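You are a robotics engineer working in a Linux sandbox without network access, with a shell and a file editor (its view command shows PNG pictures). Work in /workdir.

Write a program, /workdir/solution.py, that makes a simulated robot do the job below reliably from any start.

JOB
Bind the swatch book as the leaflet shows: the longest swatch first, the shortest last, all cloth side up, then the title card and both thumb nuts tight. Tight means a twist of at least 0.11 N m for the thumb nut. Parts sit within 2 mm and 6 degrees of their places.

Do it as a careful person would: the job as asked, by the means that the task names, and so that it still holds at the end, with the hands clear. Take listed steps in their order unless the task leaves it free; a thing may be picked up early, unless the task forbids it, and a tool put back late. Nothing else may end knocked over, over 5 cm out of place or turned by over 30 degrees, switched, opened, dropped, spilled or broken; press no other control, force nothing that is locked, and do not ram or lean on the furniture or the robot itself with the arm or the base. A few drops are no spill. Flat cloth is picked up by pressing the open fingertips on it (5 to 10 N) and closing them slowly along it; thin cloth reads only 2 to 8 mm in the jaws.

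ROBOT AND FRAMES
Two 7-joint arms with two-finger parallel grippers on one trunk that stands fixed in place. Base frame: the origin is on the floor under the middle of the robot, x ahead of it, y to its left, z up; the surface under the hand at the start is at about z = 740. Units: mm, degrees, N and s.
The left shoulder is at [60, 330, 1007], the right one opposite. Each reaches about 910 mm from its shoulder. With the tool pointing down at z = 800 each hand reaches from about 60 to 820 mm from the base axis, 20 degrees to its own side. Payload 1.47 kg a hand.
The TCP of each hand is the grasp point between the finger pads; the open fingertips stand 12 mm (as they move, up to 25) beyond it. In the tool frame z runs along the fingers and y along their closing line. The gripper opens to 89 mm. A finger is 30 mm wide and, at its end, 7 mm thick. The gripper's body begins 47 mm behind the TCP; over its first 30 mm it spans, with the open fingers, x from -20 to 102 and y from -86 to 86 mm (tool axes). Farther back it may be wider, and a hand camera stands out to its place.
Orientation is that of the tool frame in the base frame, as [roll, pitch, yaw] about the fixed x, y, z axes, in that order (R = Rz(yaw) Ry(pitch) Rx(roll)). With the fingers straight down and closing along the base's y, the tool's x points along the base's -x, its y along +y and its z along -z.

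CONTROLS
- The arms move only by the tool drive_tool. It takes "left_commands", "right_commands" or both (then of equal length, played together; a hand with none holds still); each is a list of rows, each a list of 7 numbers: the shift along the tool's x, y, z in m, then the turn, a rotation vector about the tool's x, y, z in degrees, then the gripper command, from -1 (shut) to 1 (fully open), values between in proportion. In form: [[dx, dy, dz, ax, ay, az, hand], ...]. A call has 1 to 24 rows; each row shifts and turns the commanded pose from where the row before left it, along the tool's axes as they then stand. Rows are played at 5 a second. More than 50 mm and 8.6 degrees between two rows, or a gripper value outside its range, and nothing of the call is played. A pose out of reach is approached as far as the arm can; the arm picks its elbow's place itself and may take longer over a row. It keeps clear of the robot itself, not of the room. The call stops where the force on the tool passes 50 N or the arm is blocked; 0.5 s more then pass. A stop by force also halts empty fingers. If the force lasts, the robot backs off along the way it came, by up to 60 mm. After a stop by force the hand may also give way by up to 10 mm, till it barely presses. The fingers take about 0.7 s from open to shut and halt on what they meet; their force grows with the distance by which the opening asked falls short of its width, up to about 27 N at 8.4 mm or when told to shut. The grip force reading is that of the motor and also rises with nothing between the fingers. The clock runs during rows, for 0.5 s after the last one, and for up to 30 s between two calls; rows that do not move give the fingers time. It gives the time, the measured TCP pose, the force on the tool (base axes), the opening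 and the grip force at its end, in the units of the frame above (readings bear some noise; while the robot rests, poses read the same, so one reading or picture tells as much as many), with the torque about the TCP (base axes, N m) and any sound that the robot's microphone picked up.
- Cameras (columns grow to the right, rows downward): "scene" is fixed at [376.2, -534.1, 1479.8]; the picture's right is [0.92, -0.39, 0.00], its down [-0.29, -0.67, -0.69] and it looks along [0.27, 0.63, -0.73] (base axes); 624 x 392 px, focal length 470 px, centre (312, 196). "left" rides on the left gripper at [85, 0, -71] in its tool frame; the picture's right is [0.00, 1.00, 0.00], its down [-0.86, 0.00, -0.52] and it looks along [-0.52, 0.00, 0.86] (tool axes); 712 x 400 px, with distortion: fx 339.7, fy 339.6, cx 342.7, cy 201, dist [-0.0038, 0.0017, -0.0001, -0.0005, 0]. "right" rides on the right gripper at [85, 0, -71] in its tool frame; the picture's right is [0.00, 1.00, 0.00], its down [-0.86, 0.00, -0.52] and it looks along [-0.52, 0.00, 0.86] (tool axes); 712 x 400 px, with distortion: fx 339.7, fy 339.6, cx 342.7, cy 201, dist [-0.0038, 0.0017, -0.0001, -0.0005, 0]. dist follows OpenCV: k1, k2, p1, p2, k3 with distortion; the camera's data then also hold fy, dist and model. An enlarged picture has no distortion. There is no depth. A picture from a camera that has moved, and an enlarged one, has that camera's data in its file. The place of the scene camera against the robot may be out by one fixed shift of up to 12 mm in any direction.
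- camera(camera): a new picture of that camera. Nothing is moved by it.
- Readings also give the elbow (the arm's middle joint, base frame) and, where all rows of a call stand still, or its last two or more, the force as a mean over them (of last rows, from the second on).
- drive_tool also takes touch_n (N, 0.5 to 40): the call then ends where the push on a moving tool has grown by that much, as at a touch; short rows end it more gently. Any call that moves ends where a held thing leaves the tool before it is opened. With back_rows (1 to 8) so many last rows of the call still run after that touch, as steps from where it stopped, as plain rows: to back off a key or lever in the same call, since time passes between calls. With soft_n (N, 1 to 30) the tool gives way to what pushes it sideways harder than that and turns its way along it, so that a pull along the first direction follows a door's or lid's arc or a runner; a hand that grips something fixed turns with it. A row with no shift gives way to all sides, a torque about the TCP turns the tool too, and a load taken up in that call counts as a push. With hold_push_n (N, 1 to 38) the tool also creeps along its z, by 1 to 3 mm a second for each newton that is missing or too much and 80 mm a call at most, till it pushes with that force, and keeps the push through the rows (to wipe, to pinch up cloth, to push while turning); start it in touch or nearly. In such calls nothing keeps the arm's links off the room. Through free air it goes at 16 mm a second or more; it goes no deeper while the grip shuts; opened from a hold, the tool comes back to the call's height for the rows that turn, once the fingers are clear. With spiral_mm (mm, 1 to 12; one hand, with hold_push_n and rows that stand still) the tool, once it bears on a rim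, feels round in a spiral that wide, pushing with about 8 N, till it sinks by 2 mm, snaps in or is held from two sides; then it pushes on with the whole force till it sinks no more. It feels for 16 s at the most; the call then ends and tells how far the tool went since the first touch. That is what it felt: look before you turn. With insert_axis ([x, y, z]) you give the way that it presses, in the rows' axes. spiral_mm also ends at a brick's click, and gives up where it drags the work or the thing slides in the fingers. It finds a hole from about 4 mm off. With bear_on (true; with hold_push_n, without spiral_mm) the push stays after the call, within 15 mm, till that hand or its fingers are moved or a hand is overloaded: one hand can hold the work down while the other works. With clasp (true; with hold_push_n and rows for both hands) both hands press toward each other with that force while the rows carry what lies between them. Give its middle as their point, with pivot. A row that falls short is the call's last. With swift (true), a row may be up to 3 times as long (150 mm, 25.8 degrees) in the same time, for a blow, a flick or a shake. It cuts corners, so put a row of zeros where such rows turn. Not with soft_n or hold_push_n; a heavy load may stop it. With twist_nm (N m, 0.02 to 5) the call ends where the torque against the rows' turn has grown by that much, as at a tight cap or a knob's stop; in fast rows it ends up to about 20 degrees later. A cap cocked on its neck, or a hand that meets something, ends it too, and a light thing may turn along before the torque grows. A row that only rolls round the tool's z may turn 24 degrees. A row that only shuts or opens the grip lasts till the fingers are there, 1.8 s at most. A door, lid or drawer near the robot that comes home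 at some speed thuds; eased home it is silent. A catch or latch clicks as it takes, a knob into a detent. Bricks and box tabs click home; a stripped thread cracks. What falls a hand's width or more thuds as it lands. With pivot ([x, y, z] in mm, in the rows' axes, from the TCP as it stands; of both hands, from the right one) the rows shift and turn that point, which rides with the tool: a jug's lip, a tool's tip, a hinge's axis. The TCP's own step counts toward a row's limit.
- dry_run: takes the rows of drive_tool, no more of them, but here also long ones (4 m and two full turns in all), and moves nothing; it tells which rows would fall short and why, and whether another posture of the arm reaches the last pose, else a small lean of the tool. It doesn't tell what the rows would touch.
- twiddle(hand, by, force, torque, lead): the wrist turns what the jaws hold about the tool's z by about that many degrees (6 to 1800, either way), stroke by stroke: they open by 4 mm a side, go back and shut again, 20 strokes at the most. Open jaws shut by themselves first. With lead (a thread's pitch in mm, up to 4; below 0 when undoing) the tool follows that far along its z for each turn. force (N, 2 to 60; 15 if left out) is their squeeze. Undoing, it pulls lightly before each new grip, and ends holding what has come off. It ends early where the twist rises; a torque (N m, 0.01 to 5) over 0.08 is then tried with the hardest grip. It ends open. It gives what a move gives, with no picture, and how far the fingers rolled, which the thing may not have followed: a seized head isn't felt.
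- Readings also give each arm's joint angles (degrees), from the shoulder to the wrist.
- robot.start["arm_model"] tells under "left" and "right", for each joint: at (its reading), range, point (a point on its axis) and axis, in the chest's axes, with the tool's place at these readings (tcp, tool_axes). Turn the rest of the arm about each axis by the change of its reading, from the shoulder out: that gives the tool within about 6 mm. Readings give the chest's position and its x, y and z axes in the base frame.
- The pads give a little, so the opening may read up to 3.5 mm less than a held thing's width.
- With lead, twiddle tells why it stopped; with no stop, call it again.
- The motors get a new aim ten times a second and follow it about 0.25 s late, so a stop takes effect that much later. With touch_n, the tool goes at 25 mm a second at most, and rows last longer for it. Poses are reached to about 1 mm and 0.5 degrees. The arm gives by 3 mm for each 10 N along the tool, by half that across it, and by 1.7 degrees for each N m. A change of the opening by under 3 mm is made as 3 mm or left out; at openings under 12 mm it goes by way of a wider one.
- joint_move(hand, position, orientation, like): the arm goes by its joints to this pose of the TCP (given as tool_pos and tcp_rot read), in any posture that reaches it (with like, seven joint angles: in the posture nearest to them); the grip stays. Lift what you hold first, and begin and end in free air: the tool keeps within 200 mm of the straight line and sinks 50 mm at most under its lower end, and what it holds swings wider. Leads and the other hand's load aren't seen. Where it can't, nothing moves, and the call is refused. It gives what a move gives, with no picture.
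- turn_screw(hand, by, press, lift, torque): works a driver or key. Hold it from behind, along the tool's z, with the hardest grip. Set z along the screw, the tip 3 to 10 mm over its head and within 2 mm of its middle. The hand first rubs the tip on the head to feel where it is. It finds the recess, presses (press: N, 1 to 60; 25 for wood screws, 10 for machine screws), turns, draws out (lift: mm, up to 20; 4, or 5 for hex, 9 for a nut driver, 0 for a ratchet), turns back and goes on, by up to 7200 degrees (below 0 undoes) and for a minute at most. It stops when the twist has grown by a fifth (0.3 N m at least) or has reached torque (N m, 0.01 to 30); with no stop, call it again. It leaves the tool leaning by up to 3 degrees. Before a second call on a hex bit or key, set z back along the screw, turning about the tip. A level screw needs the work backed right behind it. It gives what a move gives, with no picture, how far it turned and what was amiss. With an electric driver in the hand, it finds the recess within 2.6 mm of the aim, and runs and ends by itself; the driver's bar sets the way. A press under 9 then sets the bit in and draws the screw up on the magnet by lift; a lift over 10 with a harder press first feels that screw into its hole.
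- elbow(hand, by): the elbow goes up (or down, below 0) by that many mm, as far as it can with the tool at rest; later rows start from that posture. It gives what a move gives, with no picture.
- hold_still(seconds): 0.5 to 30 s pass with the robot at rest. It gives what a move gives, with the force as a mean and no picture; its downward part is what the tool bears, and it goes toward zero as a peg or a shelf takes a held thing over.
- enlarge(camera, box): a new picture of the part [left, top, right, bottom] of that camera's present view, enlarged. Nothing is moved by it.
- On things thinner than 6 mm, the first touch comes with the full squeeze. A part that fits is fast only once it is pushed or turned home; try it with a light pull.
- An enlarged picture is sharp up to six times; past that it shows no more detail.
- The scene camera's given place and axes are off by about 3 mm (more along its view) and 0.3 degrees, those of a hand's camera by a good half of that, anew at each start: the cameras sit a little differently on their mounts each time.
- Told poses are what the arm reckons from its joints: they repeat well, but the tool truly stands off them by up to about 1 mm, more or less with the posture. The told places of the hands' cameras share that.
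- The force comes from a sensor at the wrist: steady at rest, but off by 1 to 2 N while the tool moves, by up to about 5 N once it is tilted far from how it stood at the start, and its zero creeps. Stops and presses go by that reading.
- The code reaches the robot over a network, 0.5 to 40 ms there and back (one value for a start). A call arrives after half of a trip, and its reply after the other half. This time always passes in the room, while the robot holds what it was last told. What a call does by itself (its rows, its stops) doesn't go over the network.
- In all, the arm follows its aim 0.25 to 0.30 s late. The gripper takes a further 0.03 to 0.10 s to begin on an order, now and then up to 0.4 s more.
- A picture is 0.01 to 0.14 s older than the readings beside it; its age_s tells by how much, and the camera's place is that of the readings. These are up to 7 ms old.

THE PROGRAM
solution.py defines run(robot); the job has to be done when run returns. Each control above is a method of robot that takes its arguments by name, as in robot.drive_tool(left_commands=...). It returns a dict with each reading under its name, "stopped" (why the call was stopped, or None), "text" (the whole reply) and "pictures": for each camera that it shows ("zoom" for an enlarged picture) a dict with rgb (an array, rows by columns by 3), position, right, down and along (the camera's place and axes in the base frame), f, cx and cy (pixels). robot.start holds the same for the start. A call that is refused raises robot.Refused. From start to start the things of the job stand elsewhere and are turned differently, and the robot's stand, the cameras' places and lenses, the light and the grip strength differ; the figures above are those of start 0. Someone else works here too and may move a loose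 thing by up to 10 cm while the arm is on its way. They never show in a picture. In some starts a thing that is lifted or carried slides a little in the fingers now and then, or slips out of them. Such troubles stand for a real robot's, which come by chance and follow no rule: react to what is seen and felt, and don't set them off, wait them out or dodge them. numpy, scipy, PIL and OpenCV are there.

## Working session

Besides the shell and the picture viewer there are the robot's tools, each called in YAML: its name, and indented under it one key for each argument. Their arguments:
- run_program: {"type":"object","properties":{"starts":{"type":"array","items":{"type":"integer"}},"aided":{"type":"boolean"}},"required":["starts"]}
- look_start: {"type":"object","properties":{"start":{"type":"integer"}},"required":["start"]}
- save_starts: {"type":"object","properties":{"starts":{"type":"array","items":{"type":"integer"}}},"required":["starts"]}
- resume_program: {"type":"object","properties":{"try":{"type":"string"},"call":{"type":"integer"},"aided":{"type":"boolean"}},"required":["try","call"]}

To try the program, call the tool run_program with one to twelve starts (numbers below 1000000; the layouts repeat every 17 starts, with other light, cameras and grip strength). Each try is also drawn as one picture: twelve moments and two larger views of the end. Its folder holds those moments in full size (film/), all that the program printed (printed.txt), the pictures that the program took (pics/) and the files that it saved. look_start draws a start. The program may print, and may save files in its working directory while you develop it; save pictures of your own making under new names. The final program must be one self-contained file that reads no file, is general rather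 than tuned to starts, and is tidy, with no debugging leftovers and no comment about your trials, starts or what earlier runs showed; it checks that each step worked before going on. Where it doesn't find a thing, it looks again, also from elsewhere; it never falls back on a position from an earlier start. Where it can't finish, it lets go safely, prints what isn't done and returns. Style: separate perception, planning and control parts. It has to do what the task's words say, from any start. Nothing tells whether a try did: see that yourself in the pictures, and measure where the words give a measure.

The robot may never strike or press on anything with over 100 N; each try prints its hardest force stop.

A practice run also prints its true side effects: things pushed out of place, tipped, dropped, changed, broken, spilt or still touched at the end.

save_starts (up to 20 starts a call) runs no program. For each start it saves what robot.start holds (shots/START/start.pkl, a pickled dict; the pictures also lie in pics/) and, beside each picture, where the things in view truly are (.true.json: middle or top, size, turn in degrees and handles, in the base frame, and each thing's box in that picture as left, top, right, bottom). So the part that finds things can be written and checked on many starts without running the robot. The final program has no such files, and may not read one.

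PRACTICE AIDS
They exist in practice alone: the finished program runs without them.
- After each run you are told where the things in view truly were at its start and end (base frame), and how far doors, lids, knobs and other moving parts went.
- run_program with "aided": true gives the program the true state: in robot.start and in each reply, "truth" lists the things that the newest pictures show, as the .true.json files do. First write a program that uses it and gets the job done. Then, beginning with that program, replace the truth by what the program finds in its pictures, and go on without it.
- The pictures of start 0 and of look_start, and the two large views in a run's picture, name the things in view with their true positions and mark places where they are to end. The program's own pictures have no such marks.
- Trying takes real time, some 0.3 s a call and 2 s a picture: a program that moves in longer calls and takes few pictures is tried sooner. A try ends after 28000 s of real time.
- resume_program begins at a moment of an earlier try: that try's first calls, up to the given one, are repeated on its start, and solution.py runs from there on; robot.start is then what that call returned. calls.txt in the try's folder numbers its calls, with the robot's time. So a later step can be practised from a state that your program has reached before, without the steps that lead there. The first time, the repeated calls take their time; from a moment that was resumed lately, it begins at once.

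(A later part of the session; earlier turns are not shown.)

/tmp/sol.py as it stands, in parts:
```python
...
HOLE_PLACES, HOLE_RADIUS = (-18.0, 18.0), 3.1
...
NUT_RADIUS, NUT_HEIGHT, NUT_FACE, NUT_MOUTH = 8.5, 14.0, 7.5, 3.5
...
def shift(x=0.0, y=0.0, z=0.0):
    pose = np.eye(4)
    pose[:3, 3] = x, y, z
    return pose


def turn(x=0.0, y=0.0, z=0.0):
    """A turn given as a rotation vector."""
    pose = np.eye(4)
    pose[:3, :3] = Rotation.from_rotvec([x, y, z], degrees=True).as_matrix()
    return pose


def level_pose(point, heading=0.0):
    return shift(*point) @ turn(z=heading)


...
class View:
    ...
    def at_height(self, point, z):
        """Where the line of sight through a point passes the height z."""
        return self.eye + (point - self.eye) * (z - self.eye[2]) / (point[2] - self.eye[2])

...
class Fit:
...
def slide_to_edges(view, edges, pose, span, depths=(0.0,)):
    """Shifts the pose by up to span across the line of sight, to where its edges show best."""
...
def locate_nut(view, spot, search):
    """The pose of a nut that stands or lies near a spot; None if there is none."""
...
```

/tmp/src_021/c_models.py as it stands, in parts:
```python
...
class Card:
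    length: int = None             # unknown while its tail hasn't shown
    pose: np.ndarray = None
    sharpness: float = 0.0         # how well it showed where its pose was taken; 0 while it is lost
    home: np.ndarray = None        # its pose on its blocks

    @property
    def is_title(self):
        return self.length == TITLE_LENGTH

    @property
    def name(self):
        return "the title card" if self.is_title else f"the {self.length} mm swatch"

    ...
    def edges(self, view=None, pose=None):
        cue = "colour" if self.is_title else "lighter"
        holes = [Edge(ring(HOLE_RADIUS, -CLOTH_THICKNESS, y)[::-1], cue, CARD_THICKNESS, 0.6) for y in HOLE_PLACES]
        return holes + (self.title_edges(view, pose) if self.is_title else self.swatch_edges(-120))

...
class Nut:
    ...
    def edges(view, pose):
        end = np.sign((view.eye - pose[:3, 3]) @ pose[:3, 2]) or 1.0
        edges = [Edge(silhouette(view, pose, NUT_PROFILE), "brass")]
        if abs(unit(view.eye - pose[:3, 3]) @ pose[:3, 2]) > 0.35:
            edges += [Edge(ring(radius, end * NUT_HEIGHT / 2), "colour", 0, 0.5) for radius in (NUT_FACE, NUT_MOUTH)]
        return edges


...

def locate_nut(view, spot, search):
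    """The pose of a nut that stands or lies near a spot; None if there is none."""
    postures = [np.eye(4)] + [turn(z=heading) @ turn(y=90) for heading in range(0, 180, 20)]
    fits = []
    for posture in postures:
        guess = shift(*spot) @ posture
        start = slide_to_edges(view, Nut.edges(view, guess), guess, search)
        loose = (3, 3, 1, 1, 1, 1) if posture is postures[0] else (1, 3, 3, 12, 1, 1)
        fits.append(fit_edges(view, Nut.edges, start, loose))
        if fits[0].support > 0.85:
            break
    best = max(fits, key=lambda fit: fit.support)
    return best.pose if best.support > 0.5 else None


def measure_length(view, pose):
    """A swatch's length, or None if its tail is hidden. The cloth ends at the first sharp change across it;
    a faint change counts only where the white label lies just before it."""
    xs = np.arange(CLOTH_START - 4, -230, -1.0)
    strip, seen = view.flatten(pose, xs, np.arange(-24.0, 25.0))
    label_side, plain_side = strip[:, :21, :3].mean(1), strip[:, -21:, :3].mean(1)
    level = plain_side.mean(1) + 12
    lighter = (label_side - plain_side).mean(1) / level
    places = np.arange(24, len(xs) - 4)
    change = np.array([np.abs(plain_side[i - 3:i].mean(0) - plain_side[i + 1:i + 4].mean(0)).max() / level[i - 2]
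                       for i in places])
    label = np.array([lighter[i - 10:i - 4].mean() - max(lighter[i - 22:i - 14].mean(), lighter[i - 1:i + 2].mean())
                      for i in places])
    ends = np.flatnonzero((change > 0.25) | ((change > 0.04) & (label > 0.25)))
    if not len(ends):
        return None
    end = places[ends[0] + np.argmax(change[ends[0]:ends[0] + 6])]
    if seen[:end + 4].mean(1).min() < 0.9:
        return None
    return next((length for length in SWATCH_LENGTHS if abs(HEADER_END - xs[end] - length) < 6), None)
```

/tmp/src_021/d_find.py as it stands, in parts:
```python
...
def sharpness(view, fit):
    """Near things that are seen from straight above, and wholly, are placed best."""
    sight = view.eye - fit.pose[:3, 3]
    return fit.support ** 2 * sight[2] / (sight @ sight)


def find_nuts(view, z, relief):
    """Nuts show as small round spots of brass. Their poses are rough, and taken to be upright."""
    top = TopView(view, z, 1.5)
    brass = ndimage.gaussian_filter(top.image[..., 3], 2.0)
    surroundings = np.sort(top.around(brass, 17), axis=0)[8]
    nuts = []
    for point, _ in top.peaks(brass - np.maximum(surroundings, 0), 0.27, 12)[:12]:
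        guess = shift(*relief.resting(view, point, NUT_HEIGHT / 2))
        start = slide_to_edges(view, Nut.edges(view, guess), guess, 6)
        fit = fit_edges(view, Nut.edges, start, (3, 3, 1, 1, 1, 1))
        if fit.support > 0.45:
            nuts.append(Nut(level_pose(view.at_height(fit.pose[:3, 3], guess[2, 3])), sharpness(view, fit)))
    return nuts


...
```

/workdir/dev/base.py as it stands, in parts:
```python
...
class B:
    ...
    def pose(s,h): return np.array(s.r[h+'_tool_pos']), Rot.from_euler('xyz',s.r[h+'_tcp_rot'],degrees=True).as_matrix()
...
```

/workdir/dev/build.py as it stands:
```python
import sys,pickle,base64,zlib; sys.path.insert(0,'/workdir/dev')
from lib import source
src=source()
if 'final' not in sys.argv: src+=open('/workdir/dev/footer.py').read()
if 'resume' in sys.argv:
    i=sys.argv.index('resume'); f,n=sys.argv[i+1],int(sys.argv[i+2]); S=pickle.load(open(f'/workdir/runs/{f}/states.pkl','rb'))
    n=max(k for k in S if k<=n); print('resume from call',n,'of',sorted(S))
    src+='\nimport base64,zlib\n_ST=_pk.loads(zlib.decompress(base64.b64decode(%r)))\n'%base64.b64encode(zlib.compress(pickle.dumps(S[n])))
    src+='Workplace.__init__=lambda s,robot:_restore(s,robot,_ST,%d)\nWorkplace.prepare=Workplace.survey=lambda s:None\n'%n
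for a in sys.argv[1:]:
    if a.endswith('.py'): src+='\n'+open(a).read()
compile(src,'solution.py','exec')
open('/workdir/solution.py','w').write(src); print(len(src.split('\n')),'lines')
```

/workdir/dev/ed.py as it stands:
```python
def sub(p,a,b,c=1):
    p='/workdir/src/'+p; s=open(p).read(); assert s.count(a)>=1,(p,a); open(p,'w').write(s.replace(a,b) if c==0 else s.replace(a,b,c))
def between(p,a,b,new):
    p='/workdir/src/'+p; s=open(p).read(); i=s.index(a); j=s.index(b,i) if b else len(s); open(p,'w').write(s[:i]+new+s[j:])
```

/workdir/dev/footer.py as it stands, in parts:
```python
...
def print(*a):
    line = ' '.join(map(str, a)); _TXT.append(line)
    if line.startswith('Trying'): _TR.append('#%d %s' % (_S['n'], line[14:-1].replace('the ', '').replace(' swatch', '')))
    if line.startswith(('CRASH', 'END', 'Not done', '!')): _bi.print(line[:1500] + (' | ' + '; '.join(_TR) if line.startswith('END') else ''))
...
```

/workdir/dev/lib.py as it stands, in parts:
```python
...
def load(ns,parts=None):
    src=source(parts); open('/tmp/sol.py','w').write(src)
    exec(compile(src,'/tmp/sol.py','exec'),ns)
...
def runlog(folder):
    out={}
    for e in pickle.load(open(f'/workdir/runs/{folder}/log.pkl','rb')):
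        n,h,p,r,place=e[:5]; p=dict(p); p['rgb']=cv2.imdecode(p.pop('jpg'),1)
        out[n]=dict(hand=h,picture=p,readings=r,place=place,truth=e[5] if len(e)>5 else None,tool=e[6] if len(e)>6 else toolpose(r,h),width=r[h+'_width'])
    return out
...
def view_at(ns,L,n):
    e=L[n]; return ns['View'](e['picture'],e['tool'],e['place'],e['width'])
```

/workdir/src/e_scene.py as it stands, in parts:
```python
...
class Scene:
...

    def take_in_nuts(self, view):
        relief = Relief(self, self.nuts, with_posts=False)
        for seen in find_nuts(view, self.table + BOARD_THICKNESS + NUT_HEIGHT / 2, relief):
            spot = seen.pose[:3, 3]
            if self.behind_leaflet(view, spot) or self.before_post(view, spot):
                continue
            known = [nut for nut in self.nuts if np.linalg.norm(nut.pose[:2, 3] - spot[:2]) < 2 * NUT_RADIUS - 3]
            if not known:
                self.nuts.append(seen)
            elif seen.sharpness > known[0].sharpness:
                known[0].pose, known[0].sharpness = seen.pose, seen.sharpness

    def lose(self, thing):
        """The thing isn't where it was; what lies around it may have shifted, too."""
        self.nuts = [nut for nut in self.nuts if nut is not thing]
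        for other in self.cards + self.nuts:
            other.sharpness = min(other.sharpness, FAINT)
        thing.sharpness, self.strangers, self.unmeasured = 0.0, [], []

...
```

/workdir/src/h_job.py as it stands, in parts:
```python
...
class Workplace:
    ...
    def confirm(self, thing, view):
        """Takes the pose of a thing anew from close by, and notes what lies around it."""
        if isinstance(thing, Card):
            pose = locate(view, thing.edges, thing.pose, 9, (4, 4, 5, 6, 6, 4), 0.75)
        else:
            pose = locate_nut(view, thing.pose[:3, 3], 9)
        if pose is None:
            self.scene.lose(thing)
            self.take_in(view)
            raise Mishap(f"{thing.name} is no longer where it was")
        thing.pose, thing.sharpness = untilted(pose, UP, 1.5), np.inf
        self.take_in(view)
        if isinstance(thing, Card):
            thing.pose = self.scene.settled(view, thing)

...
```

```bash
cd /workdir && cat dev/footer.py dev/x_drop.py dev/lib.py dev/ed.py dev/lq.sh dev/pics.py
```

```text
# ---------------- development logging ----------------
import pickle as _pk, time as _tm, traceback as _tb, functools as _ft
np.set_printoptions(precision=2, suppress=True, linewidth=250)
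import builtins as _bi
_TXT = []; _TR = []
def print(*a):
    line = ' '.join(map(str, a)); _TXT.append(line)
    if line.startswith('Trying'): _TR.append('#%d %s' % (_S['n'], line[14:-1].replace('the ', '').replace(' swatch', '')))
    if line.startswith(('CRASH', 'END', 'Not done', '!')): _bi.print(line[:1500] + (' | ' + '; '.join(_TR) if line.startswith('END') else ''))
_LOG = []; _S = {'n': 0, 'truth': {}, 'b': None}
def _fmt(v):
    if isinstance(v, np.ndarray) and v.shape == (4, 4):
        return '<%s|%s>' % (' '.join('%.2f' % a for a in v[:3, 3]), ' '.join('%.1f' % a for a in Rotation.from_matrix(v[:3, :3]).as_euler('xyz', degrees=True)))
    if isinstance(v, Card): return 'Card(%s %s)' % (None if v.length is None else round(float(v.length)), _fmt(v.pose) if v.pose is not None else None)
    if isinstance(v, Nut): return 'Nut(%s)' % _fmt(v.pose)
    if isinstance(v, Grip): return 'Grip(%s tool%s d%.1f o%.0f c%.1f goal%s)' % (v.hand, _fmt(v.tool), v.depth, v.opening, v.cost, _fmt(v.goal))
    if isinstance(v, Slide): return 'Slide(%s %s o%.0f way%s c%.1f %s)' % (v.hand, 'press' if v.presses else 'push', v.opening, v.way.round(), v.cost, _fmt(v.tool))
    if isinstance(v, Fit): return 'Fit(%s %.2f)' % (_fmt(v.pose), v.support)
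    if isinstance(v, (float, np.floating)): return '%.2f' % v
    if isinstance(v, (bool, np.bool_, int, str, type(None))): return str(v)
    if isinstance(v, (list, tuple)) and len(v) < 13: return '[' + ', '.join(_fmt(a) for a in v) + ']'
    return '.'
class _Robot:
    def __init__(s, r): s._r = r; s.start = r.start; s.Refused = r.Refused
    def __getattr__(s, name):
        f = getattr(s._r, name)
        def call(**kw):
            r = f(**kw); _S['n'] += 1
            h = kw.get('hand') or kw.get('camera') or ('left' if 'left_commands' in kw else 'right')
            for t in r.get('truth') or []: _S['truth'][t['name']] = t
            opts = {k: v for k, v in kw.items() if not k.endswith('commands')}
            extra = [l for l in r['text'].split('\n') if l.strip() and not l.startswith(('left_', 'right_', 'chest', 'time_s', 'left joints', 'right joints', 'truth', 'stopped', 'picture'))] if name not in ('camera', 'enlarge') else ''
            if name in ('camera', 'enlarge'): print('   #%d' % _S['n'], name, kw)
            else: print('   #%d %s %s %s t%s' % (_S['n'], name, h, opts or len(kw.get(h + '_commands', [])), r.get('time_s')), r.get(h + '_tool_pos'), r.get(h + '_tcp_rot'), 'F', r.get(h + '_force'), 'w', r.get(h + '_width'), 'q6', (r.get(h + '_joint angles') or [0] * 7)[5:], (r.get('stopped') or ''), extra or '')
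            if name in ('camera', 'enlarge'):
                p = dict(list(r['pictures'].values())[0]); p['jpg'] = cv2.imencode('.png', np.asarray(p.pop('rgb')))[1]
                b = _S['b']
                _LOG.append((_S['n'], h, p, {k: v for k, v in b.arms[h].readings.items() if k not in ('pictures', 'text', 'arm_model')}, b.arms[h].camera_place, r.get('truth')))
            return r
        return call
def _trace(owner, name, show_args=True):
    f = owner[name] if isinstance(owner, dict) else getattr(owner, name)
    @_ft.wraps(f)
    def g(*a, **k):
        t = _tm.process_time()
        if not isinstance(owner, dict): print('>', name, ' '.join(_fmt(x) for x in a[1:]))
        r = f(*a, **k)
        if r is not None or isinstance(owner, dict): print('  =', name, ' '.join(x for x in map(_fmt, a) if x != '.') if isinstance(owner, dict) and show_args else '', '->', _fmt(r), '(%.1fs)' % (_tm.process_time() - t))
        return r
    if isinstance(owner, dict): owner[name] = g
    else: setattr(owner, name, g)
for _n in ('locate', 'locate_nut', 'choose_slide', 'find_book', 'find_leaflet', 'find_swatches', 'find_title', 'find_nuts'): _trace(globals(), _n)
for _c in (Workplace, Binder):
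    for _n in ('survey', 'confirm', 'pick_up', 'let_go', 'put_down', 'recover', 'bind', 'thread', 'close', 'set_on_post', 'search', 'slide', 'square', 'press_home', 'sight_nut', 'reach_for_nut', 'take_or_shift'):
        if _n in vars(_c): _trace(_c, _n)
_settled = Scene.settled
def _st(s, v, c):
    r = _settled(s, v, c); print('  = settled', _fmt(r) if r is not c.pose else 'AS SEEN'); return r
Scene.settled = _st
_fit = fit_edges
def fit_edges(*a, **k):
    r = _fit(*a, **k); _S.setdefault('fits', []).append(r); return r
_locate = locate
def locate(*a, **k):
    _S['fits'] = []; r = _locate(*a, **k); print('    support %.2f' % max([f.support for f in _S['fits'] if r is None or f.pose is r])); return r
_init = Workplace.__init__
def _i(s, *a): _init(s, *a); _S['b'] = s
Workplace.__init__ = _i
_survey = Workplace.survey
def _sv(s):
    _survey(s)
    print('SCENE table %.2f' % s.scene.table, _fmt(s.scene.book), _fmt(s.scene.leaflet))
    for t in s.scene.cards + s.scene.nuts: print('SCENE', _fmt(t))
Workplace.survey = _sv
_run = run
def run(robot):
    try: _run(_Robot(robot))
    except Exception: print('CRASH', _tb.format_exc())
    _pk.dump(_LOG, open('log.pkl', 'wb'))
    open('log.txt', 'w').write('\n'.join(_TXT) + '\n')
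    print('END', _S['n'], 'calls')
import copy as _cp
_STATES = {}
def _plain(o):
    if isinstance(o, (Card, Nut)): return (type(o).__name__, _cp.deepcopy(vars(o)))
    return [_plain(a) for a in o] if isinstance(o, list) else _cp.deepcopy(o)
def _rich(o):
    if isinstance(o, tuple) and len(o) == 2 and o[0] in ('Card', 'Nut'): return globals()[o[0]](**o[1])
    return [_rich(a) for a in o] if isinstance(o, list) else o
def _light(r): return {k: v for k, v in r.items() if k not in ('pictures', 'text', 'truth')}
def _snapshot(b):
    _STATES[_S['n']] = dict(scene={k: _plain(v) for k, v in vars(b.scene).items()}, hand=b.arm.hand,
        arms={h: {k: (_light(v) if k == 'readings' else {a: c for a, c in v.items() if a != 'rgb'} if k == 'lens' else _cp.deepcopy(v)) for k, v in vars(a).items() if k != 'robot'} for h, a in b.arms.items()})
    print('STATE', _S['n'])
def _restore(b, robot, st, n):
    b.scene = Scene(); vars(b.scene).update({k: _rich(v) for k, v in st['scene'].items()})
    b.arms = {h: Arm.__new__(Arm) for h in HANDS}
    for h, a in b.arms.items(): vars(a).update(st['arms'][h]); a.robot = robot
    b.arm = b.arms[st['hand']]; b.held = b.grip = None; b.slides = []; _S['b'] = b; _S['n'] = n
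_persist = Binder.persist
def _ps(s, *a): _snapshot(s); return _persist(s, *a)
Binder.persist = _ps
_run2 = run
def run(robot):
    _run2(robot); _pk.dump(_STATES, open('states.pkl', 'wb'))
_tos = Binder.take_or_shift
def _ts(s, *a): _snapshot(s); return _tos(s, *a)
Binder.take_or_shift = _ts
# practice harness: lets go of the load at a random point of some carries
_P_CARD, _P_NUT, _NUTS = 0.55, 0.0, False
_travel = Workplace.travel
def _tr(s, hand, tool):
    rng = _S.setdefault('rng', np.random.default_rng(int(abs(s.arm.robot.start['left_tool_pos'][0] * 1000 + s.arm.robot.start['right_tool_pos'][1] * 10))))
    count = _S.setdefault('drops', {})
    key = s.held.name if isinstance(s.held, Card) else 'nut%d' % len(s.scene.closed_posts)
    if s.held and distance(s.arm.tool, tool) > 60 and count.get(key, 0) < 2 and rng.random() < (_P_CARD if isinstance(s.held, Card) else _P_NUT):
        count[key] = count.get(key, 0) + 1
        arm = s.arm
        def move(*waypoints, stride=45.0):
            del arm.move
            rows = arm.rows_through(waypoints, stride)[:23]
            k = int(rng.integers(max(1, len(rows) - 7), len(rows) + 1))
            rows = (rows + [arm.row()])[:k + 1]
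            for r in rows[-2:]: r[6] = 2 * (s.grip.width + 12) / OPEN - 1
            arm.play(rows); arm.set_jaws(0)
            print('FORCED', key, 'row', k)
            raise Mishap('DROP ' + key[4:7])
        arm.move = move
    return _travel(s, hand, tool)
Workplace.travel = _tr
if not _NUTS: Binder.close = lambda s, y: None
import glob, pickle, sys, json
import numpy as np, cv2
def source(parts=None):
    return ''.join(open(f).read().rstrip('\n')+'\n\n\n' for f in sorted(glob.glob('/workdir/src/*.py')) if parts is None or f.split('/')[-1][0] in parts).rstrip('\n')+'\n'
def load(ns,parts=None):
    src=source(parts); open('/tmp/sol.py','w').write(src)
    exec(compile(src,'/tmp/sol.py','exec'),ns)
def toolpose(r,h):
    from scipy.spatial.transform import Rotation as R
    T=np.eye(4); T[:3,:3]=R.from_euler('xyz',r[h+'_tcp_rot'],degrees=True).as_matrix(); T[:3,3]=r[h+'_tool_pos']; return T
def sheet(ims,out='/workdir/pics/m.png',cols=2,size=(712,400)):
    ims=[cv2.resize(np.ascontiguousarray(np.clip(i,0,255).astype(np.uint8)),size,interpolation=cv2.INTER_AREA) for i in ims]
    while len(ims)%cols: ims.append(ims[0]*0)
    cv2.imwrite(out,np.vstack([np.hstack(ims[i:i+cols]) for i in range(0,len(ims),cols)])[:,:,::-1])
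def dots(im,px,col=(255,0,0),r=1):
    for p in np.reshape(px,(-1,2)):
        if np.all(np.abs(p)<5000): cv2.circle(im,(int(p[0]*8),int(p[1]*8)),int(r*8),col,-1,cv2.LINE_AA,3)
np.set_printoptions(precision=2,suppress=True,linewidth=200)
def runlog(folder):
    out={}
    for e in pickle.load(open(f'/workdir/runs/{folder}/log.pkl','rb')):
        n,h,p,r,place=e[:5]; p=dict(p); p['rgb']=cv2.imdecode(p.pop('jpg'),1)
        out[n]=dict(hand=h,picture=p,readings=r,place=place,truth=e[5] if len(e)>5 else None,tool=e[6] if len(e)>6 else toolpose(r,h),width=r[h+'_width'])
    return out
def overlay(view,edges_poses,k=1,crop=None):
    im=np.ascontiguousarray(np.clip(view.image[...,:3]*1.3,0,255).astype(np.uint8))
    im=cv2.resize(im,None,fx=k,fy=k,interpolation=cv2.INTER_CUBIC)
    cols=[(255,0,0),(0,255,0),(0,255,255),(255,0,255)]
    for i,(edges,pose) in enumerate(edges_poses):
        for e in edges: dots(im,(view.project(e.points@pose[:3,:3].T+pose[:3,3])+0.5)*k-0.5,cols[i%4],1)
    return im
def scene_at(ns,folder,n):
    S=pickle.load(open(f'/workdir/runs/{folder}/states.pkl','rb')); n=max(k for k in S if k<=n)
    def rich(o):
        if isinstance(o,tuple) and len(o)==2 and o[0] in ('Card','Nut'): return ns[o[0]](**o[1])
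        return [rich(a) for a in o] if isinstance(o,list) else o
    sc=ns['Scene'](); vars(sc).update({k:rich(v) for k,v in S[n]['scene'].items()}); return sc
def view_at(ns,L,n):
    e=L[n]; return ns['View'](e['picture'],e['tool'],e['place'],e['width'])
def sub(p,a,b,c=1):
    p='/workdir/src/'+p; s=open(p).read(); assert s.count(a)>=1,(p,a); open(p,'w').write(s.replace(a,b) if c==0 else s.replace(a,b,c))
def between(p,a,b,new):
    p='/workdir/src/'+p; s=open(p).read(); i=s.index(a); j=s.index(b,i) if b else len(s); open(p,'w').write(s[:i]+new+s[j:])
#!/bin/bash
# very compact log: folder from to
/workdir/dev/ls.sh "$1" "$2" "$3" 400 | grep -v -e '^> recover' -e '^> let_go' -e 'find_book' -e '^   #[0-9]* [a-z]* [0-9]* t.*w 88' -e '^> confirm' -e '= take_or_shift' -e '^> thread' -e '^FORCED' -e '^ *$' | sed -e 's/^> take_or_shift \([A-Za-z]*([0-9]*\).*/> take \1/' -e 's/^> pick_up [A-Za-z]*([0-9]* *<[^>]*>)/> pick/' -e 's/ t[0-9]*\.[0-9] / /' -e 's/^   #/#/' -e 's/(left hand): the force.*//' -e 's/(right hand): the force.*//' -e "s/{'touch_n': \([0-9]*\).0}/feel\1/" -e 's/ left / L /' -e 's/ right / R /' -e 's/= locate <[^>]*>/= loc/' -e 's/\.\([0-9]\)[0-9]\([ |]\)/.\1\2/g' -e 's/, / /g' | awk '/^#[0-9]+ (camera|enlarge)/{printf "%s pic ",$1; next}{print}' | cut -c1-${4:-150}
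import sys; sys.path.insert(0,'/workdir/dev')
from lib import *
L=runlog(sys.argv[1]); ims=[]
for n in [min(L,key=lambda k:abs(k-int(a))) for a in sys.argv[2:]]:
    im=np.ascontiguousarray(np.clip(L[n]['picture']['rgb']*1.25,0,255).astype(np.uint8)); cv2.putText(im,str(n),(5,22),0,0.8,(255,0,0),2); ims.append(im)
sheet(ims,cols=3 if len(ims)>4 else 2,size=(534,300) if len(ims)>4 else (712,400))
```

```bash
cd /workdir && python - <<'E'
import sys; sys.path.insert(0,'dev')
from ed import *
sub('c_models.py','''    pose: np.ndarray
    sharpness: float = 0.0
    name = "a thumb nut"''','''    pose: np.ndarray
    sharpness: float = 0.0
    likeness: float = 0.0          # the best support that its outline has had
    name = "a thumb nut"''')
sub('d_find.py','''            nuts.append(Nut(level_pose(view.at_height(fit.pose[:3, 3], guess[2, 3])), sharpness(view, fit)))''',
'''            pose = level_pose(view.at_height(fit.pose[:3, 3], guess[2, 3]))
            nuts.append(Nut(pose, sharpness(view, fit), fit.support))''')
between('e_scene.py','            known = [nut for nut in self.nuts if np','    def lose(self','''            known = next((nut for nut in self.nuts if np.hypot(*(nut.pose[:3, 3] - spot)[:2]) < NUT_HEIGHT), seen)
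            known.likeness = max(known.likeness, seen.likeness)
            if known is seen:
                self.nuts.append(seen)
            elif seen.sharpness > known.sharpness:
                known.pose, known.sharpness = seen.pose, seen.sharpness
        self.nuts = sorted(self.nuts, key=lambda nut: -nut.likeness)[:len(HOLE_PLACES) - len(self.closed_posts)]

''')
sub('e_scene.py','''    def take_in_nuts(self, view):
''','''    def take_in_nuts(self, view):
        """Other yellow spots can pass for nuts: only the likeliest are kept, one for each open post."""
''')
E
sed -n '/def take_in_nuts/,/def lose/p' src/e_scene.py; cat dev/t_plan.py | head -40; sed -i "s/return 'Nut(%s)' % _fmt(v.pose)/return 'Nut(%s L%.2f)' % (_fmt(v.pose), v.likeness)/" dev/footer.py; time python dev/t_plan.py | tail -40
```

```text
    def take_in_nuts(self, view):
        """Other yellow spots can pass for nuts: only the likeliest are kept, one for each open post."""
        relief = Relief(self, self.nuts, with_posts=False)
        for seen in find_nuts(view, self.table + BOARD_THICKNESS + NUT_HEIGHT / 2, relief):
            spot = seen.pose[:3, 3]
            if self.behind_leaflet(view, spot) or self.before_post(view, spot):
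                continue
            known = next((nut for nut in self.nuts if np.hypot(*(nut.pose[:3, 3] - spot)[:2]) < NUT_HEIGHT), seen)
            known.likeness = max(known.likeness, seen.likeness)
            if known is seen:
                self.nuts.append(seen)
            elif seen.sharpness > known.sharpness:
                known.pose, known.sharpness = seen.pose, seen.sharpness
        self.nuts = sorted(self.nuts, key=lambda nut: -nut.likeness)[:len(HOLE_PLACES) - len(self.closed_posts)]

    def lose(self, thing):
import sys,time; sys.path.insert(0,'/workdir/dev')
from lib import *; load(globals(),'abcdef')
def truth_scene(k):
    T={}
    for c in ('scene','left','right'):
        for t in json.load(open(f'/workdir/shots/{k}/pics/000_{c}.true.json'))['things']: T[(t['name'],tuple(t['centre']))]=t
    T=list(T.values()); sc=Scene(); sc.cards=[]; bd=[t for t in T if t['name'].endswith('board')][0]['centre']
    sc.book=level_pose((bd[0]+55,bd[1],790.5)); sc.leaflet=level_pose((bd[0]+55+118,bd[1]-20,740))@turn(y=-63)
    for t in T:
        if t['name'].endswith(('swatch','card')):
            L=t['size'][1]; sc.cards.append(Card(round(L),level_pose((*t['centre'][:2],760),t['yaw']+90)@shift(L/2-14),1))
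        if t['name']=='thumb nut':
            sc.nuts.append(Nut(level_pose(t["centre"])@(turn(y=90) if t["tilt"]>45 else np.eye(4)),1))
    sc.note_blocks(); return sc
def desc(g): return '--' if g is None else '%s%.0f/d%.1f/o%.0f/c%.1f'%(g.hand[0],angle_between(g.tool[:3,2],-UP),g.depth,g.opening-g.width,g.cost)
if __name__=='__main__':
  for k in range(17):
    sc=truth_scene(k); hand='left'; out=[]
    for card in sorted(sc.cards,key=lambda c:-c.length):
        r=Relief(sc,(card,),berth=1.5); g=choose_grip(card_grips(card,min(9,-sc.stack_top-4),FIRM_DEPTH,True),[(0,sc.book@shift(-12))],r,hand)
        out.append('%d:%s'%(card.length,desc(g)))
        if g: hand=g.hand
        sc.cards.remove(card); card.pose=sc.book@shift(z=sc.stack_top+3); sc.bound.append(card)
    print(k,sc.book[:2,3],' '.join(out)); out=[]
    for nut in list(sc.nuts):
        r=Relief(sc,(nut,)); g=choose_grip(nut_grips(nut,True),[(0,sc.book@shift(0,18,7))],r,hand) if nut.upright else None
        s='%s %s'%(nut.pose[:2,3],desc(g))
        if not g:
            g=choose_grip(nut_grips(nut,False),free_places(sc,r,nut),r,hand); s+=' relay %s %s'%(desc(g),g and g.goal[:3,3])
        out.append(s); sc.nuts.remove(nut)
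    print('     nuts',' | '.join(out))
0 [714. 134.] 198:l12/d9.0/o14/c1.3 182:l12/d9.0/o14/c0.3 166:l6/d9.0/o14/c0.4 150:r18/d9.0/o14/c5.6 134:l12/d9.0/o14/c1.2 118:l6/d9.0/o14/c0.4 102:l18/d9.0/o14/c2.1 86:l6/d9.0/o14/c0.9 70:l12/d9.0/o14/c0.2 52:r36/d6.7/o8/c9.1
     nuts [ 750. -123.] -- relay r15/d12.0/o14/c1.6 [644. -41. 756.] | [765. -22.] -- relay r25/d12.0/o14/c2.4 [644. -41. 756.]
1 [664. 134.] 198:l12/d9.0/o14/c0.3 182:l6/d9.0/o14/c0.4 166:l6/d9.0/o14/c0.4 150:r12/d9.0/o14/c2.8 134:r12/d9.0/o14/c0.4 118:l6/d9.0/o14/c1.4 102:l12/d9.0/o14/c0.3 86:l0/d9.0/o14/c0.9 70:l6/d9.0/o14/c0.4 52:l12/d7.0/o14/c0.2
     nuts [ 800. -172.] -- relay r25/d12.0/o14/c3.8 [614. -91. 756.] | [716. -60.] -- relay l25/d12.0/o14/c2.1 [654. -16. 756.]
2 [664. 134.] 198:l12/d9.0/o14/c0.3 182:l6/d9.0/o14/c0.4 166:l6/d9.0/o14/c0.4 150:r12/d9.0/o14/c4.0 134:r12/d9.0/o14/c0.4 118:l6/d9.0/o14/c1.4 102:l12/d9.0/o14/c0.3 86:l0/d9.0/o14/c0.9 70:l6/d9.0/o14/c0.4 52:l12/d7.0/o14/c0.2
     nuts [ 669. -289.] -- relay r0/d11.0/o14/c2.3 [ 574. -116.  756.] | [ 587. -295.] -- relay r0/d11.0/o14/c1.9 [ 474. -216.  756.]
3 [664. 184.] 198:l6/d9.0/o14/c0.4 182:l6/d9.0/o14/c0.4 166:l6/d9.0/o14/c0.4 150:l12/d9.0/o14/c4.5 134:l6/d9.0/o14/c0.4 118:l6/d9.0/o14/c0.4 102:l6/d9.0/o14/c0.4 86:l0/d9.0/o14/c0.9 70:l6/d9.0/o14/c0.4 52:l12/d7.0/o14/c0.2
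     nuts [709. 177.] l0/d9.0/o14/c1.0 | [ 730. -141.] -- relay r15/d12.0/o14/c2.8 [634. -41. 756.]
4 [664. 184.] 198:l6/d9.0/o14/c0.4 182:l6/d9.0/o14/c0.4 166:l6/d9.0/o14/c0.4 150:l12/d9.0/o14/c4.5 134:l6/d9.0/o14/c0.4 118:l6/d9.0/o14/c0.4 102:l6/d9.0/o14/c0.4 86:l0/d9.0/o14/c0.9 70:l6/d9.0/o14/c0.4 52:l12/d7.0/o14/c0.2
     nuts [ 653. -118.] -- relay l15/d12.0/o14/c1.2 [634. -66. 756.] | [ 667. -293.] -- relay r0/d11.0/o14/c2.2 [ 574. -141.  756.]
5 [664. 284.] 198:l6/d9.0/o14/c0.4 182:l6/d9.0/o14/c0.4 166:l6/d9.0/o14/c0.4 150:l6/d9.0/o14/c0.4 134:l6/d9.0/o14/c0.4 118:l6/d9.0/o14/c0.4 102:l6/d9.0/o14/c0.4 86:l0/d9.0/o14/c0.9 70:l6/d9.0/o14/c0.4 52:l6/d7.0/o14/c0.3
     nuts [665. -17.] l0/d10.0/o14/c1.7 | [450. 168.] l0/d10.0/o14/c0.0
6 [664.  84.] 198:l12/d9.0/o14/c0.6 182:l6/d9.0/o14/c0.4 166:l6/d9.0/o14/c0.4 150:r6/d9.0/o14/c1.4 134:r12/d9.0/o14/c0.2 118:l6/d9.0/o14/c1.4 102:r6/d9.0/o14/c1.6 86:l0/d9.0/o14/c1.9 70:l6/d9.0/o14/c0.4 52:l12/d7.0/o14/c1.0
     nuts [ 664. -329.] -- relay r0/d11.0/o14/c2.4 [ 574. -141.  756.] | [ 742. -263.] -- relay r0/d11.0/o14/c2.8 [ 574. -141.  756.]
7 [714. 184.] 198:l12/d9.0/o14/c0.2 182:l12/d9.0/o14/c0.2 166:l6/d9.0/o14/c0.4 150:l24/d9.0/o14/c7.5 134:l12/d9.0/o14/c0.2 118:l12/d9.0/o14/c0.3 102:l12/d9.0/o14/c0.2 86:l6/d9.0/o14/c0.8 70:l12/d9.0/o14/c0.2 52:l12/d7.0/o14/c1.1
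     nuts [480.  20.] -- relay r0/d16.0/o14/c4.2 [464.   9. 750.] | [769. -86.] -- relay r15/d12.0/o14/c3.3 [664. -16. 756.]
8 [664. 184.] 198:l6/d9.0/o14/c0.4 182:l6/d9.0/o14/c0.4 166:l6/d9.0/o14/c0.4 150:l12/d9.0/o14/c4.5 134:l6/d9.0/o14/c0.4 118:l6/d9.0/o14/c0.4 102:l6/d9.0/o14/c0.4 86:l0/d9.0/o14/c0.9 70:l6/d9.0/o14/c0.4 52:l12/d7.0/o14/c0.2
     nuts [ 475. -286.] -- relay l15/d12.0/o14/c1.2 [ 414. -266.  747.] | [ 569. -294.] -- relay r0/d11.0/o14/c1.8 [ 474. -216.  756.]
9 [764. 234.] 198:l12/d9.0/o14/c0.7 182:l12/d9.0/o14/c0.2 166:l12/d9.0/o14/c0.2 150:l24/d9.0/o14/c7.1 134:l12/d9.0/o14/c0.2 118:l12/d9.0/o14/c0.2 102:l12/d9.0/o14/c0.4 86:l6/d9.0/o14/c0.4 70:l12/d9.0/o14/c0.2 52:l18/d7.0/o14/c2.4
     nuts [ 579. -283.] -- relay r0/d11.0/o14/c2.5 [ 514. -191.  747.] | [ 810. -140.] -- relay r25/d12.0/o14/c4.6 [694.  59. 756.]
10 [664. 184.] 198:l6/d9.0/o14/c0.4 182:l6/d9.0/o14/c0.4 166:l6/d9.0/o14/c0.4 150:l12/d9.0/o14/c4.5 134:l6/d9.0/o14/c0.4 118:l6/d9.0/o14/c0.4 102:l6/d9.0/o14/c0.4 86:l0/d9.0/o14/c0.9 70:l6/d9.0/o14/c0.4 52:l12/d7.0/o14/c0.2
     nuts [ 639. -120.] -- relay l15/d12.0/o14/c1.1 [634. -66. 756.] | [ 765. -160.] -- relay r15/d12.0/o14/c3.0 [634. -41. 756.]
11 [664. 184.] 198:l6/d9.0/o14/c0.4 182:l6/d9.0/o14/c0.4 166:l6/d9.0/o14/c0.4 150:l12/d9.0/o14/c4.5 134:l6/d9.0/o14/c0.4 118:l6/d9.0/o14/c0.4 102:l6/d9.0/o14/c0.4 86:l0/d9.0/o14/c0.9 70:l6/d9.0/o14/c0.4 52:l12/d7.0/o14/c0.2
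     nuts [ 747. -141.] -- relay r15/d12.0/o14/c2.8 [634. -41. 756.] | [ 817. -147.] -- relay r25/d12.0/o14/c3.8 [634. -66. 756.]
12 [664. 134.] 198:l12/d9.0/o14/c0.3 182:l6/d9.0/o14/c0.4 166:l6/d9.0/o14/c0.4 150:r12/d9.0/o14/c2.8 134:r12/d9.0/o14/c0.4 118:l6/d9.0/o14/c1.4 102:l12/d9.0/o14/c0.3 86:l0/d9.0/o14/c0.9 70:l6/d9.0/o14/c0.4 52:l12/d7.0/o14/c0.2
     nuts [ 458. -178.] l0/d10.0/o14/c0.0 | [ 725. -140.] -- relay r15/d12.0/o14/c2.7 [654. -16. 756.]
13 [664. 184.] 198:l6/d9.0/o14/c0.4 182:l6/d9.0/o14/c0.4 166:l6/d9.0/o14/c0.4 150:l12/d9.0/o14/c4.5 134:l6/d9.0/o14/c0.4 118:l6/d9.0/o14/c0.4 102:l6/d9.0/o14/c0.4 86:l0/d9.0/o14/c0.9 70:l6/d9.0/o14/c0.4 52:l12/d7.0/o14/c0.2
     nuts [ 584. -323.] -- relay r0/d11.0/o14/c2.0 [ 474. -216.  756.] | [ 851. -104.] -- relay r35/d12.0/o14/c6.8 [634. -66. 756.]
14 [714. 284.] 198:l12/d9.0/o14/c0.2 182:l12/d9.0/o14/c0.2 166:l6/d9.0/o14/c0.4 150:l12/d9.0/o14/c0.9 134:l6/d9.0/o14/c0.4 118:l12/d9.0/o14/c0.2 102:l12/d9.0/o14/c0.2 86:l6/d9.0/o14/c0.5 70:l12/d9.0/o14/c0.2 52:l12/d7.0/o14/c0.2
     nuts [796. -49.] -- relay r25/d12.0/o14/c3.8 [684.  59. 756.] | [ 650. -174.] -- relay r0/d11.0/o14/c1.6 [604. -91. 756.]
15 [714. 184.] 198:l12/d9.0/o14/c0.2 182:l12/d9.0/o14/c0.2 166:l6/d9.0/o14/c0.4 150:l24/d9.0/o14/c7.5 134:l12/d9.0/o14/c0.2 118:l12/d9.0/o14/c0.3 102:l12/d9.0/o14/c0.2 86:l6/d9.0/o14/c0.8 70:l12/d9.0/o14/c0.2 52:l12/d7.0/o14/c1.1
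     nuts [ 853. -101.] -- relay r35/d12.0/o14/c6.8 [684.   9. 756.] | [ 717. -284.] -- relay r0/d11.0/o14/c2.4 [ 524. -191.  756.]
16 [664. 184.] 198:l6/d9.0/o14/c0.4 182:l6/d9.0/o14/c0.4 166:l6/d9.0/o14/c0.4 150:l12/d9.0/o14/c4.5 134:l6/d9.0/o14/c0.4 118:l6/d9.0/o14/c0.4 102:l6/d9.0/o14/c0.4 86:l0/d9.0/o14/c0.9 70:l6/d9.0/o14/c0.4 52:l12/d7.0/o14/c0.2
     nuts [457.  40.] l0/d10.0/o14/c0.0 | [ 666. -225.] -- relay r0/d11.0/o14/c1.8 [ 574. -141.  756.]
real	0m21.092s
user	0m18.339s
sys	0m0.146s
```

```bash
cd /workdir && python - <<'E'
import sys; sys.path.insert(0,'dev')
from ed import *
sub('h_job.py','''            pose = locate_nut(view, thing.pose[:3, 3], 9)
''','''            pose, thing.likeness = locate_nut(view, thing.pose[:3, 3], 9), np.inf
''')
E
ls runs; cat > dev/t_nutsup.py <<'E'
import sys,re,glob,os; sys.path.insert(0,'/workdir/dev')
from lib import *; load(globals(),'abcdef')
_f=fit_edges; F=[]
def fit_edges(*a,**k):
    r=_f(*a,**k); F.append(r); return r
for d in sorted(glob.glob('/workdir/runs/0[12][0-9]*')):
    if not os.path.exists(d+'/log.txt') or os.path.basename(d)<'016': continue
    T=open(d+'/log.txt').read().split('\n'); L=None; n=None
    for line in T:
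        m=re.match(r'\s+#(\d+) camera',line)
        if m: n=int(m[1])
        m=re.match(r'> confirm Nut\(<([-\d. ]+)\|',line)
        if m:
            L=L or runlog(os.path.basename(d)); spot=np.array(m[1].split(),float); F.clear()
            v=view_at(globals(),L,n); p=locate_nut(v,spot,9); s=[f.support for f in F]
            print(os.path.basename(d),n,spot,'up %.2f best %.2f'%(s[0],max(s)),'lying' if np.argmax(s) else '', 'dist %.0f'%np.linalg.norm(v.eye-spot))
E
python dev/t_nutsup.py
```

```text
002_start1
003_start0
004_start0
005_start0
006_start0
007_start0
008_start1
008_start11
008_start2
008_start7
009_start0
010_start0
011_start0
012_start0
013_start0
013_start3
014_start0
014_start3
015_start0
016_start0
016_start4
017_start0
017_start4
018_start4
019_start0
019_start7
020_start1
020_start10
020_start13
020_start3
021_start13
021_start2
021_start5
021_start6
022_start13
022_start2
022_start5
022_start6
017_start4 175 [ 653.04 -117.59  756.12] up 0.67 best 0.67  dist 181
017_start4 184 [633.5  -65.26 756.12] up 0.82 best 0.82  dist 171
018_start4 175 [ 653.04 -117.59  756.12] up 0.69 best 0.69  dist 182
018_start4 184 [633.5  -65.26 756.12] up 0.89 best 0.89  dist 172
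018_start4 200 [ 666.73 -293.08  747.12] up 0.96 best 0.96  dist 170
018_start4 210 [ 553.64 -165.34  756.12] up 0.85 best 0.85  dist 171
019_start0 243 [765.15 -21.65 755.3 ] up 0.73 best 0.73  dist 184
019_start0 253 [643.97 -41.6  755.8 ] up 0.94 best 0.94  dist 171
019_start0 264 [ 750.   -121.07  755.3 ] up 0.82 best 0.82  dist 181
019_start0 274 [643.97 -41.6  755.8 ] up 0.92 best 0.92  dist 172
019_start0 293 [680.98  58.15 755.3 ] up 0.74 best 0.78 lying dist 170
019_start0 305 [624.45  34.55 758.8 ] up 0.51 best 0.67 lying dist 170
019_start0 315 [624.45  34.55 758.8 ] up 0.88 best 0.88  dist 170
019_start7 183 [768.94 -86.25 755.49] up 0.85 best 0.85  dist 180
019_start7 193 [663.62 -15.87 755.99] up 0.97 best 0.97  dist 172
019_start7 212 [480.93  18.59 746.49] up 0.65 best 0.83 lying dist 171
019_start7 224 [463.75  34.28 749.99] up 0.86 best 0.86  dist 171
020_start1 179 [716.57 -58.42 755.86] up 0.76 best 0.76  dist 185
020_start1 189 [654.79 -14.67 756.36] up 0.88 best 0.88  dist 172
020_start1 206 [ 800.57 -170.42  746.86] up 0.87 best 0.87  dist 180
020_start1 217 [ 873.19 -155.12  746.86] up 0.69 best 0.69  dist 185
020_start1 227 [615.32 -89.8  756.36] up 0.97 best 0.97  dist 171
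020_start10 222 [ 641.49 -133.1   756.92] up 0.89 best 0.89  dist 178
020_start10 231 [ 576.77 -140.08  757.42] up 0.83 best 0.83  dist 167
020_start10 250 [ 767.29 -159.25  756.92] up 0.65 best 0.67 lying dist 181
020_start10 260 [636.61 -40.47 757.42] up 0.99 best 0.99  dist 167
020_start3 196 [709.62 178.53 756.61] up 0.78 best 0.78  dist 173
020_start3 216 [ 730.78 -138.91  756.61] up 0.58 best 0.62 lying dist 179
020_start3 226 [636.27 -64.8  760.11] up 0.40 best 0.83 lying dist 171
020_start3 229 [637.63 -68.41 759.28] up 0.76 best 0.92 lying dist 176
020_start3 239 [636.27 -64.8  760.11] up 0.83 best 0.83  dist 172
022_start13 52 [522.99  87.62 765.99] up 0.35 best 0.62 lying dist 171
022_start13 55 [517.74  82.32 763.3 ] up 0.39 best 0.54 lying dist 172
022_start13 66 [532.24  52.18 765.99] up 0.40 best 0.54 lying dist 169
022_start5 67 [659.7  253.44 761.1 ] up 0.39 best 0.56 lying dist 169
022_start5 71 [665.95 253.1  759.86] up 0.31 best 0.54 lying dist 159
022_start5 75 [669.84 260.73 758.2 ] up 0.22 best 0.65 lying dist 160
022_start5 79 [670.23 260.81 757.76] up 0.27 best 0.65 lying dist 161
022_start5 83 [669.99 260.8  757.64] up 0.24 best 0.60 lying dist 161
022_start5 87 [670.07 261.11 757.24] up 0.22 best 0.62 lying dist 160
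022_start5 91 [669.53 260.86 757.06] up 0.24 best 0.60 lying dist 161
022_start5 95 [669.84 261.03 756.64] up 0.19 best 0.54 lying dist 161
022_start5 99 [669.45 260.85 756.54] up 0.16 best 0.58 lying dist 162
022_start5 103 [669.28 261.14 755.96] up 0.28 best 0.65 lying dist 161
```

```bash
cd /workdir && python - <<'E'
import sys; sys.path.insert(0,'dev')
from ed import *
between('c_models.py','def locate_nut(view','def measure_length','''def locate_nut(view, spot, search):
    """The pose of a nut that stands or lies near a spot; None if there is none. One of the many ways to lie
    fits almost anything, so it has to fit clearly better than standing does."""
    def fit_as(posture, loose):
        guess = shift(*spot) @ posture
        return fit_edges(view, Nut.edges, slide_to_edges(view, Nut.edges(view, guess), guess, search), loose)

    best = fit_as(np.eye(4), (3, 3, 1, 1, 1, 1))
    for heading in range(0, 180, 20) if best.support < 0.85 else ():
        lying = fit_as(turn(z=heading) @ turn(y=90), (1, 3, 3, 12, 1, 1))
        best = max(best, Fit(lying.pose, lying.support - 0.1), key=lambda fit: fit.support)
    return best.pose if best.support > 0.5 else None


''')
E
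python dev/build.py
```

```text
2011 lines
```

run_program:
  starts: [25,26,29,31]

```text
start 25: the program ran to its end; ended at 625 s after 243 calls; force stops 0; side effects: none; picture: runs/023_start25/film.png
truly, at the start (base frame, mm): red swatch middle [584.0, -18.0, 758.0], turned -88.0 degrees; green swatch middle [592.0, 476.0, 758.0], turned -91.0 degrees; cream swatch middle [590.0, 294.0, 758.0], turned -89.0 degrees; blue swatch middle [578.0, -197.0, 758.0], turned -88.0 degrees; yellow swatch middle [576.0, 75.0, 758.0], turned -91.0 degrees; purple swatch middle [574.0, 564.0, 758.0], turned -89.0 degrees; teal swatch middle [572.0, -107.0, 758.0], turned -88.0 degrees; orange swatch middle [525.0, 385.0, 758.0], turned -91.0 degrees; pink swatch middle [663.0, 384.0, 758.0], turned -89.0 degrees; title card middle [712.0, 74.0, 758.0], turned -90.0 degrees; thumb nut middle [475.0, -286.0, 747.0], turned 96.0 degrees; thumb nut middle [569.0, -294.0, 747.0], turned 139.0 degrees; book back middle [578.0, 184.0, 770.0], turned -90.0 degrees; swatch work board middle [609.0, 184.0, 748.0], turned -90.0 degrees
truly, at the end (base frame, mm): pink swatch middle [643.0, 185.0, 778.0], turned -90.0 degrees; title card middle [651.0, 185.0, 781.0], turned -91.0 degrees; thumb nut middle [663.0, 202.0, 790.0], turned 103.0 degrees; thumb nut middle [663.0, 166.0, 790.0], turned 173.0 degrees
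END 243 calls |

start 26: the program ran to its end; ended at 35 s after 17 calls; force stops 0; side effects: none; picture: runs/023_start26/film.png
truly, at the start (base frame, mm): red swatch middle [684.0, 32.0, 758.0], turned -88.0 degrees; green swatch middle [692.0, 525.0, 758.0], turned -91.0 degrees; cream swatch middle [690.0, 344.0, 758.0], turned -90.0 degrees; blue swatch middle [678.0, -147.0, 758.0], turned -88.0 degrees; yellow swatch middle [676.0, 125.0, 758.0], turned -91.0 degrees; purple swatch middle [674.0, 614.0, 758.0], turned -90.0 degrees; teal swatch middle [672.0, -57.0, 758.0], turned -88.0 degrees; orange swatch middle [625.0, 435.0, 758.0], turned -91.0 degrees; pink swatch middle [763.0, 434.0, 758.0], turned -89.0 degrees; title card middle [812.0, 124.0, 758.0], turned -90.0 degrees; thumb nut middle [579.0, -283.0, 747.0], turned 169.0 degrees; thumb nut middle [810.0, -140.0, 756.0], turned -93.0 degrees; book back middle [678.0, 234.0, 770.0], turned -90.0 degrees; swatch work board middle [709.0, 234.0, 748.0], turned -90.0 degrees
truly, at the end (base frame, mm): red swatch middle [684.0, 32.0, 758.0], turned -88.0 degrees; green swatch middle [692.0, 525.0, 758.0], turned -91.0 degrees; cream swatch middle [690.0, 344.0, 758.0], turned -90.0 degrees; blue swatch middle [678.0, -147.0, 758.0], turned -88.0 degrees; yellow swatch middle [676.0, 125.0, 758.0], turned -91.0 degrees; purple swatch middle [674.0, 614.0, 758.0], turned -90.0 degrees; teal swatch middle [672.0, -57.0, 758.0], turned -88.0 degrees; orange swatch middle [625.0, 435.0, 758.0], turned -91.0 degrees; pink swatch middle [763.0, 434.0, 758.0], turned -89.0 degrees; title card middle [812.0, 124.0, 758.0], turned -90.0 degrees; thumb nut middle [579.0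, -283.0, 747.0], turned 169.0 degrees; thumb nut middle [810.0, -140.0, 756.0], turned -93.0 degrees
Not done, because the book's back and its posts were not found. Left to do: bind the 198 mm swatch, bind the 182 mm swatch, bind the 166 mm swatch, bind the 150 mm swatch, bind the 134 mm swatch, bind the 118 mm swatch, bind the 102 mm swatch, bind the 86 mm swatch, bind the 70 mm swatch, bind the title card, make the right nut tight, make the left nut tight.
END 17 calls |

start 29: the program ran to its end; ended at 872 s after 398 calls; force stops 0; side effects: none; picture: runs/023_start29/film.png
truly, at the start (base frame, mm): red swatch middle [584.0, -68.0, 758.0], turned -88.0 degrees; green swatch middle [592.0, 426.0, 758.0], turned -91.0 degrees; cream swatch middle [590.0, 244.0, 758.0], turned -89.0 degrees; blue swatch middle [578.0, -247.0, 758.0], turned -88.0 degrees; yellow swatch middle [576.0, 25.0, 758.0], turned -91.0 degrees; purple swatch middle [574.0, 514.0, 758.0], turned -89.0 degrees; teal swatch middle [572.0, -157.0, 758.0], turned -88.0 degrees; orange swatch middle [525.0, 335.0, 758.0], turned -91.0 degrees; pink swatch middle [663.0, 334.0, 758.0], turned -89.0 degrees; title card middle [712.0, 24.0, 758.0], turned -90.0 degrees; thumb nut middle [458.0, -178.0, 756.0], turned -173.0 degrees; thumb nut middle [725.0, -140.0, 756.0], turned -91.0 degrees; book back middle [578.0, 134.0, 770.0], turned -90.0 degrees; swatch work board middle [609.0, 134.0, 748.0], turned -90.0 degrees
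truly, at the end (base frame, mm): red swatch middle [579.0, 134.0, 754.0], turned -90.0 degrees; green swatch middle [586.0, 134.0, 757.0], turned -90.0 degrees; cream swatch middle [594.0, 134.0, 760.0], turned -90.0 degrees; blue swatch middle [602.0, 134.0, 763.0], turned -90.0 degrees; yellow swatch middle [611.0, 134.0, 766.0], turned -90.0 degrees; purple swatch middle [618.0, 134.0, 769.0], turned -90.0 degrees; teal swatch middle [626.0, 134.0, 772.0], turned -90.0 degrees; pink swatch middle [642.0, 134.0, 778.0], turned -89.0 degrees; title card middle [652.0, 134.0, 781.0], turned -90.0 degrees; thumb nut middle [664.0, 152.0, 790.0], turned -103.0 degrees; thumb nut middle [664.0, 116.0, 790.0], turned -121.0 degrees
END 398 calls | #200 a thumb nut is no longer where it was; #209 a thumb nut sits askew in jaws; #234 a thumb nut sits askew in jaws; #284 a thumb nut sits askew in jaws; #297 a thumb nut sits askew in jaws; #310 a thumb nut sits askew in jaws; #323 a thumb nut sits askew in jaws; #336 a thumb nut sits askew in jaws; #350 a thumb nut sits askew in jaws; #363 a thumb nut sits askew in jaws

start 31: the program ran to its end; ended at 626 s after 247 calls; force stops 0; side effects: none; picture: runs/023_start31/film.png
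truly, at the start (base frame, mm): red swatch middle [634.0, 82.0, 758.0], turned -88.0 degrees; green swatch middle [642.0, 576.0, 758.0], turned -91.0 degrees; cream swatch middle [640.0, 394.0, 758.0], turned -89.0 degrees; blue swatch middle [628.0, -97.0, 758.0], turned -88.0 degrees; yellow swatch middle [626.0, 175.0, 758.0], turned -91.0 degrees; purple swatch middle [624.0, 664.0, 758.0], turned -89.0 degrees; teal swatch middle [622.0, -7.0, 758.0], turned -88.0 degrees; orange swatch middle [575.0, 485.0, 758.0], turned -91.0 degrees; pink swatch middle [713.0, 484.0, 758.0], turned -89.0 degrees; title card middle [762.0, 174.0, 758.0], turned -90.0 degrees; thumb nut middle [796.0, -49.0, 756.0], turned 144.0 degrees; thumb nut middle [650.0, -174.0, 747.0], turned 59.0 degrees; book back middle [628.0, 284.0, 770.0], turned -90.0 degrees; swatch work board middle [659.0, 284.0, 748.0], turned -90.0 degrees
truly, at the end (base frame, mm): red swatch middle [628.0, 284.0, 754.0], turned -90.0 degrees; cream swatch middle [645.0, 285.0, 760.0], turned -90.0 degrees; blue swatch middle [653.0, 285.0, 763.0], turned -90.0 degrees; yellow swatch middle [661.0, 285.0, 766.0], turned -91.0 degrees; purple swatch middle [669.0, 285.0, 769.0], turned -91.0 degrees; teal swatch middle [677.0, 285.0, 772.0], turned -91.0 degrees; orange swatch middle [685.0, 285.0, 775.0], turned -90.0 degrees; pink swatch middle [693.0, 284.0, 778.0], turned -89.0 degrees; title card middle [701.0, 284.0, 781.0], turned -89.0 degrees; thumb nut middle [714.0, 267.0, 790.0], turned 106.0 degrees; thumb nut middle [714.0, 303.0, 790.0], turned -25.0 degrees; book back middle [628.0, 284.0, 770.0], turned -90.0 degrees
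END 247 calls |
```

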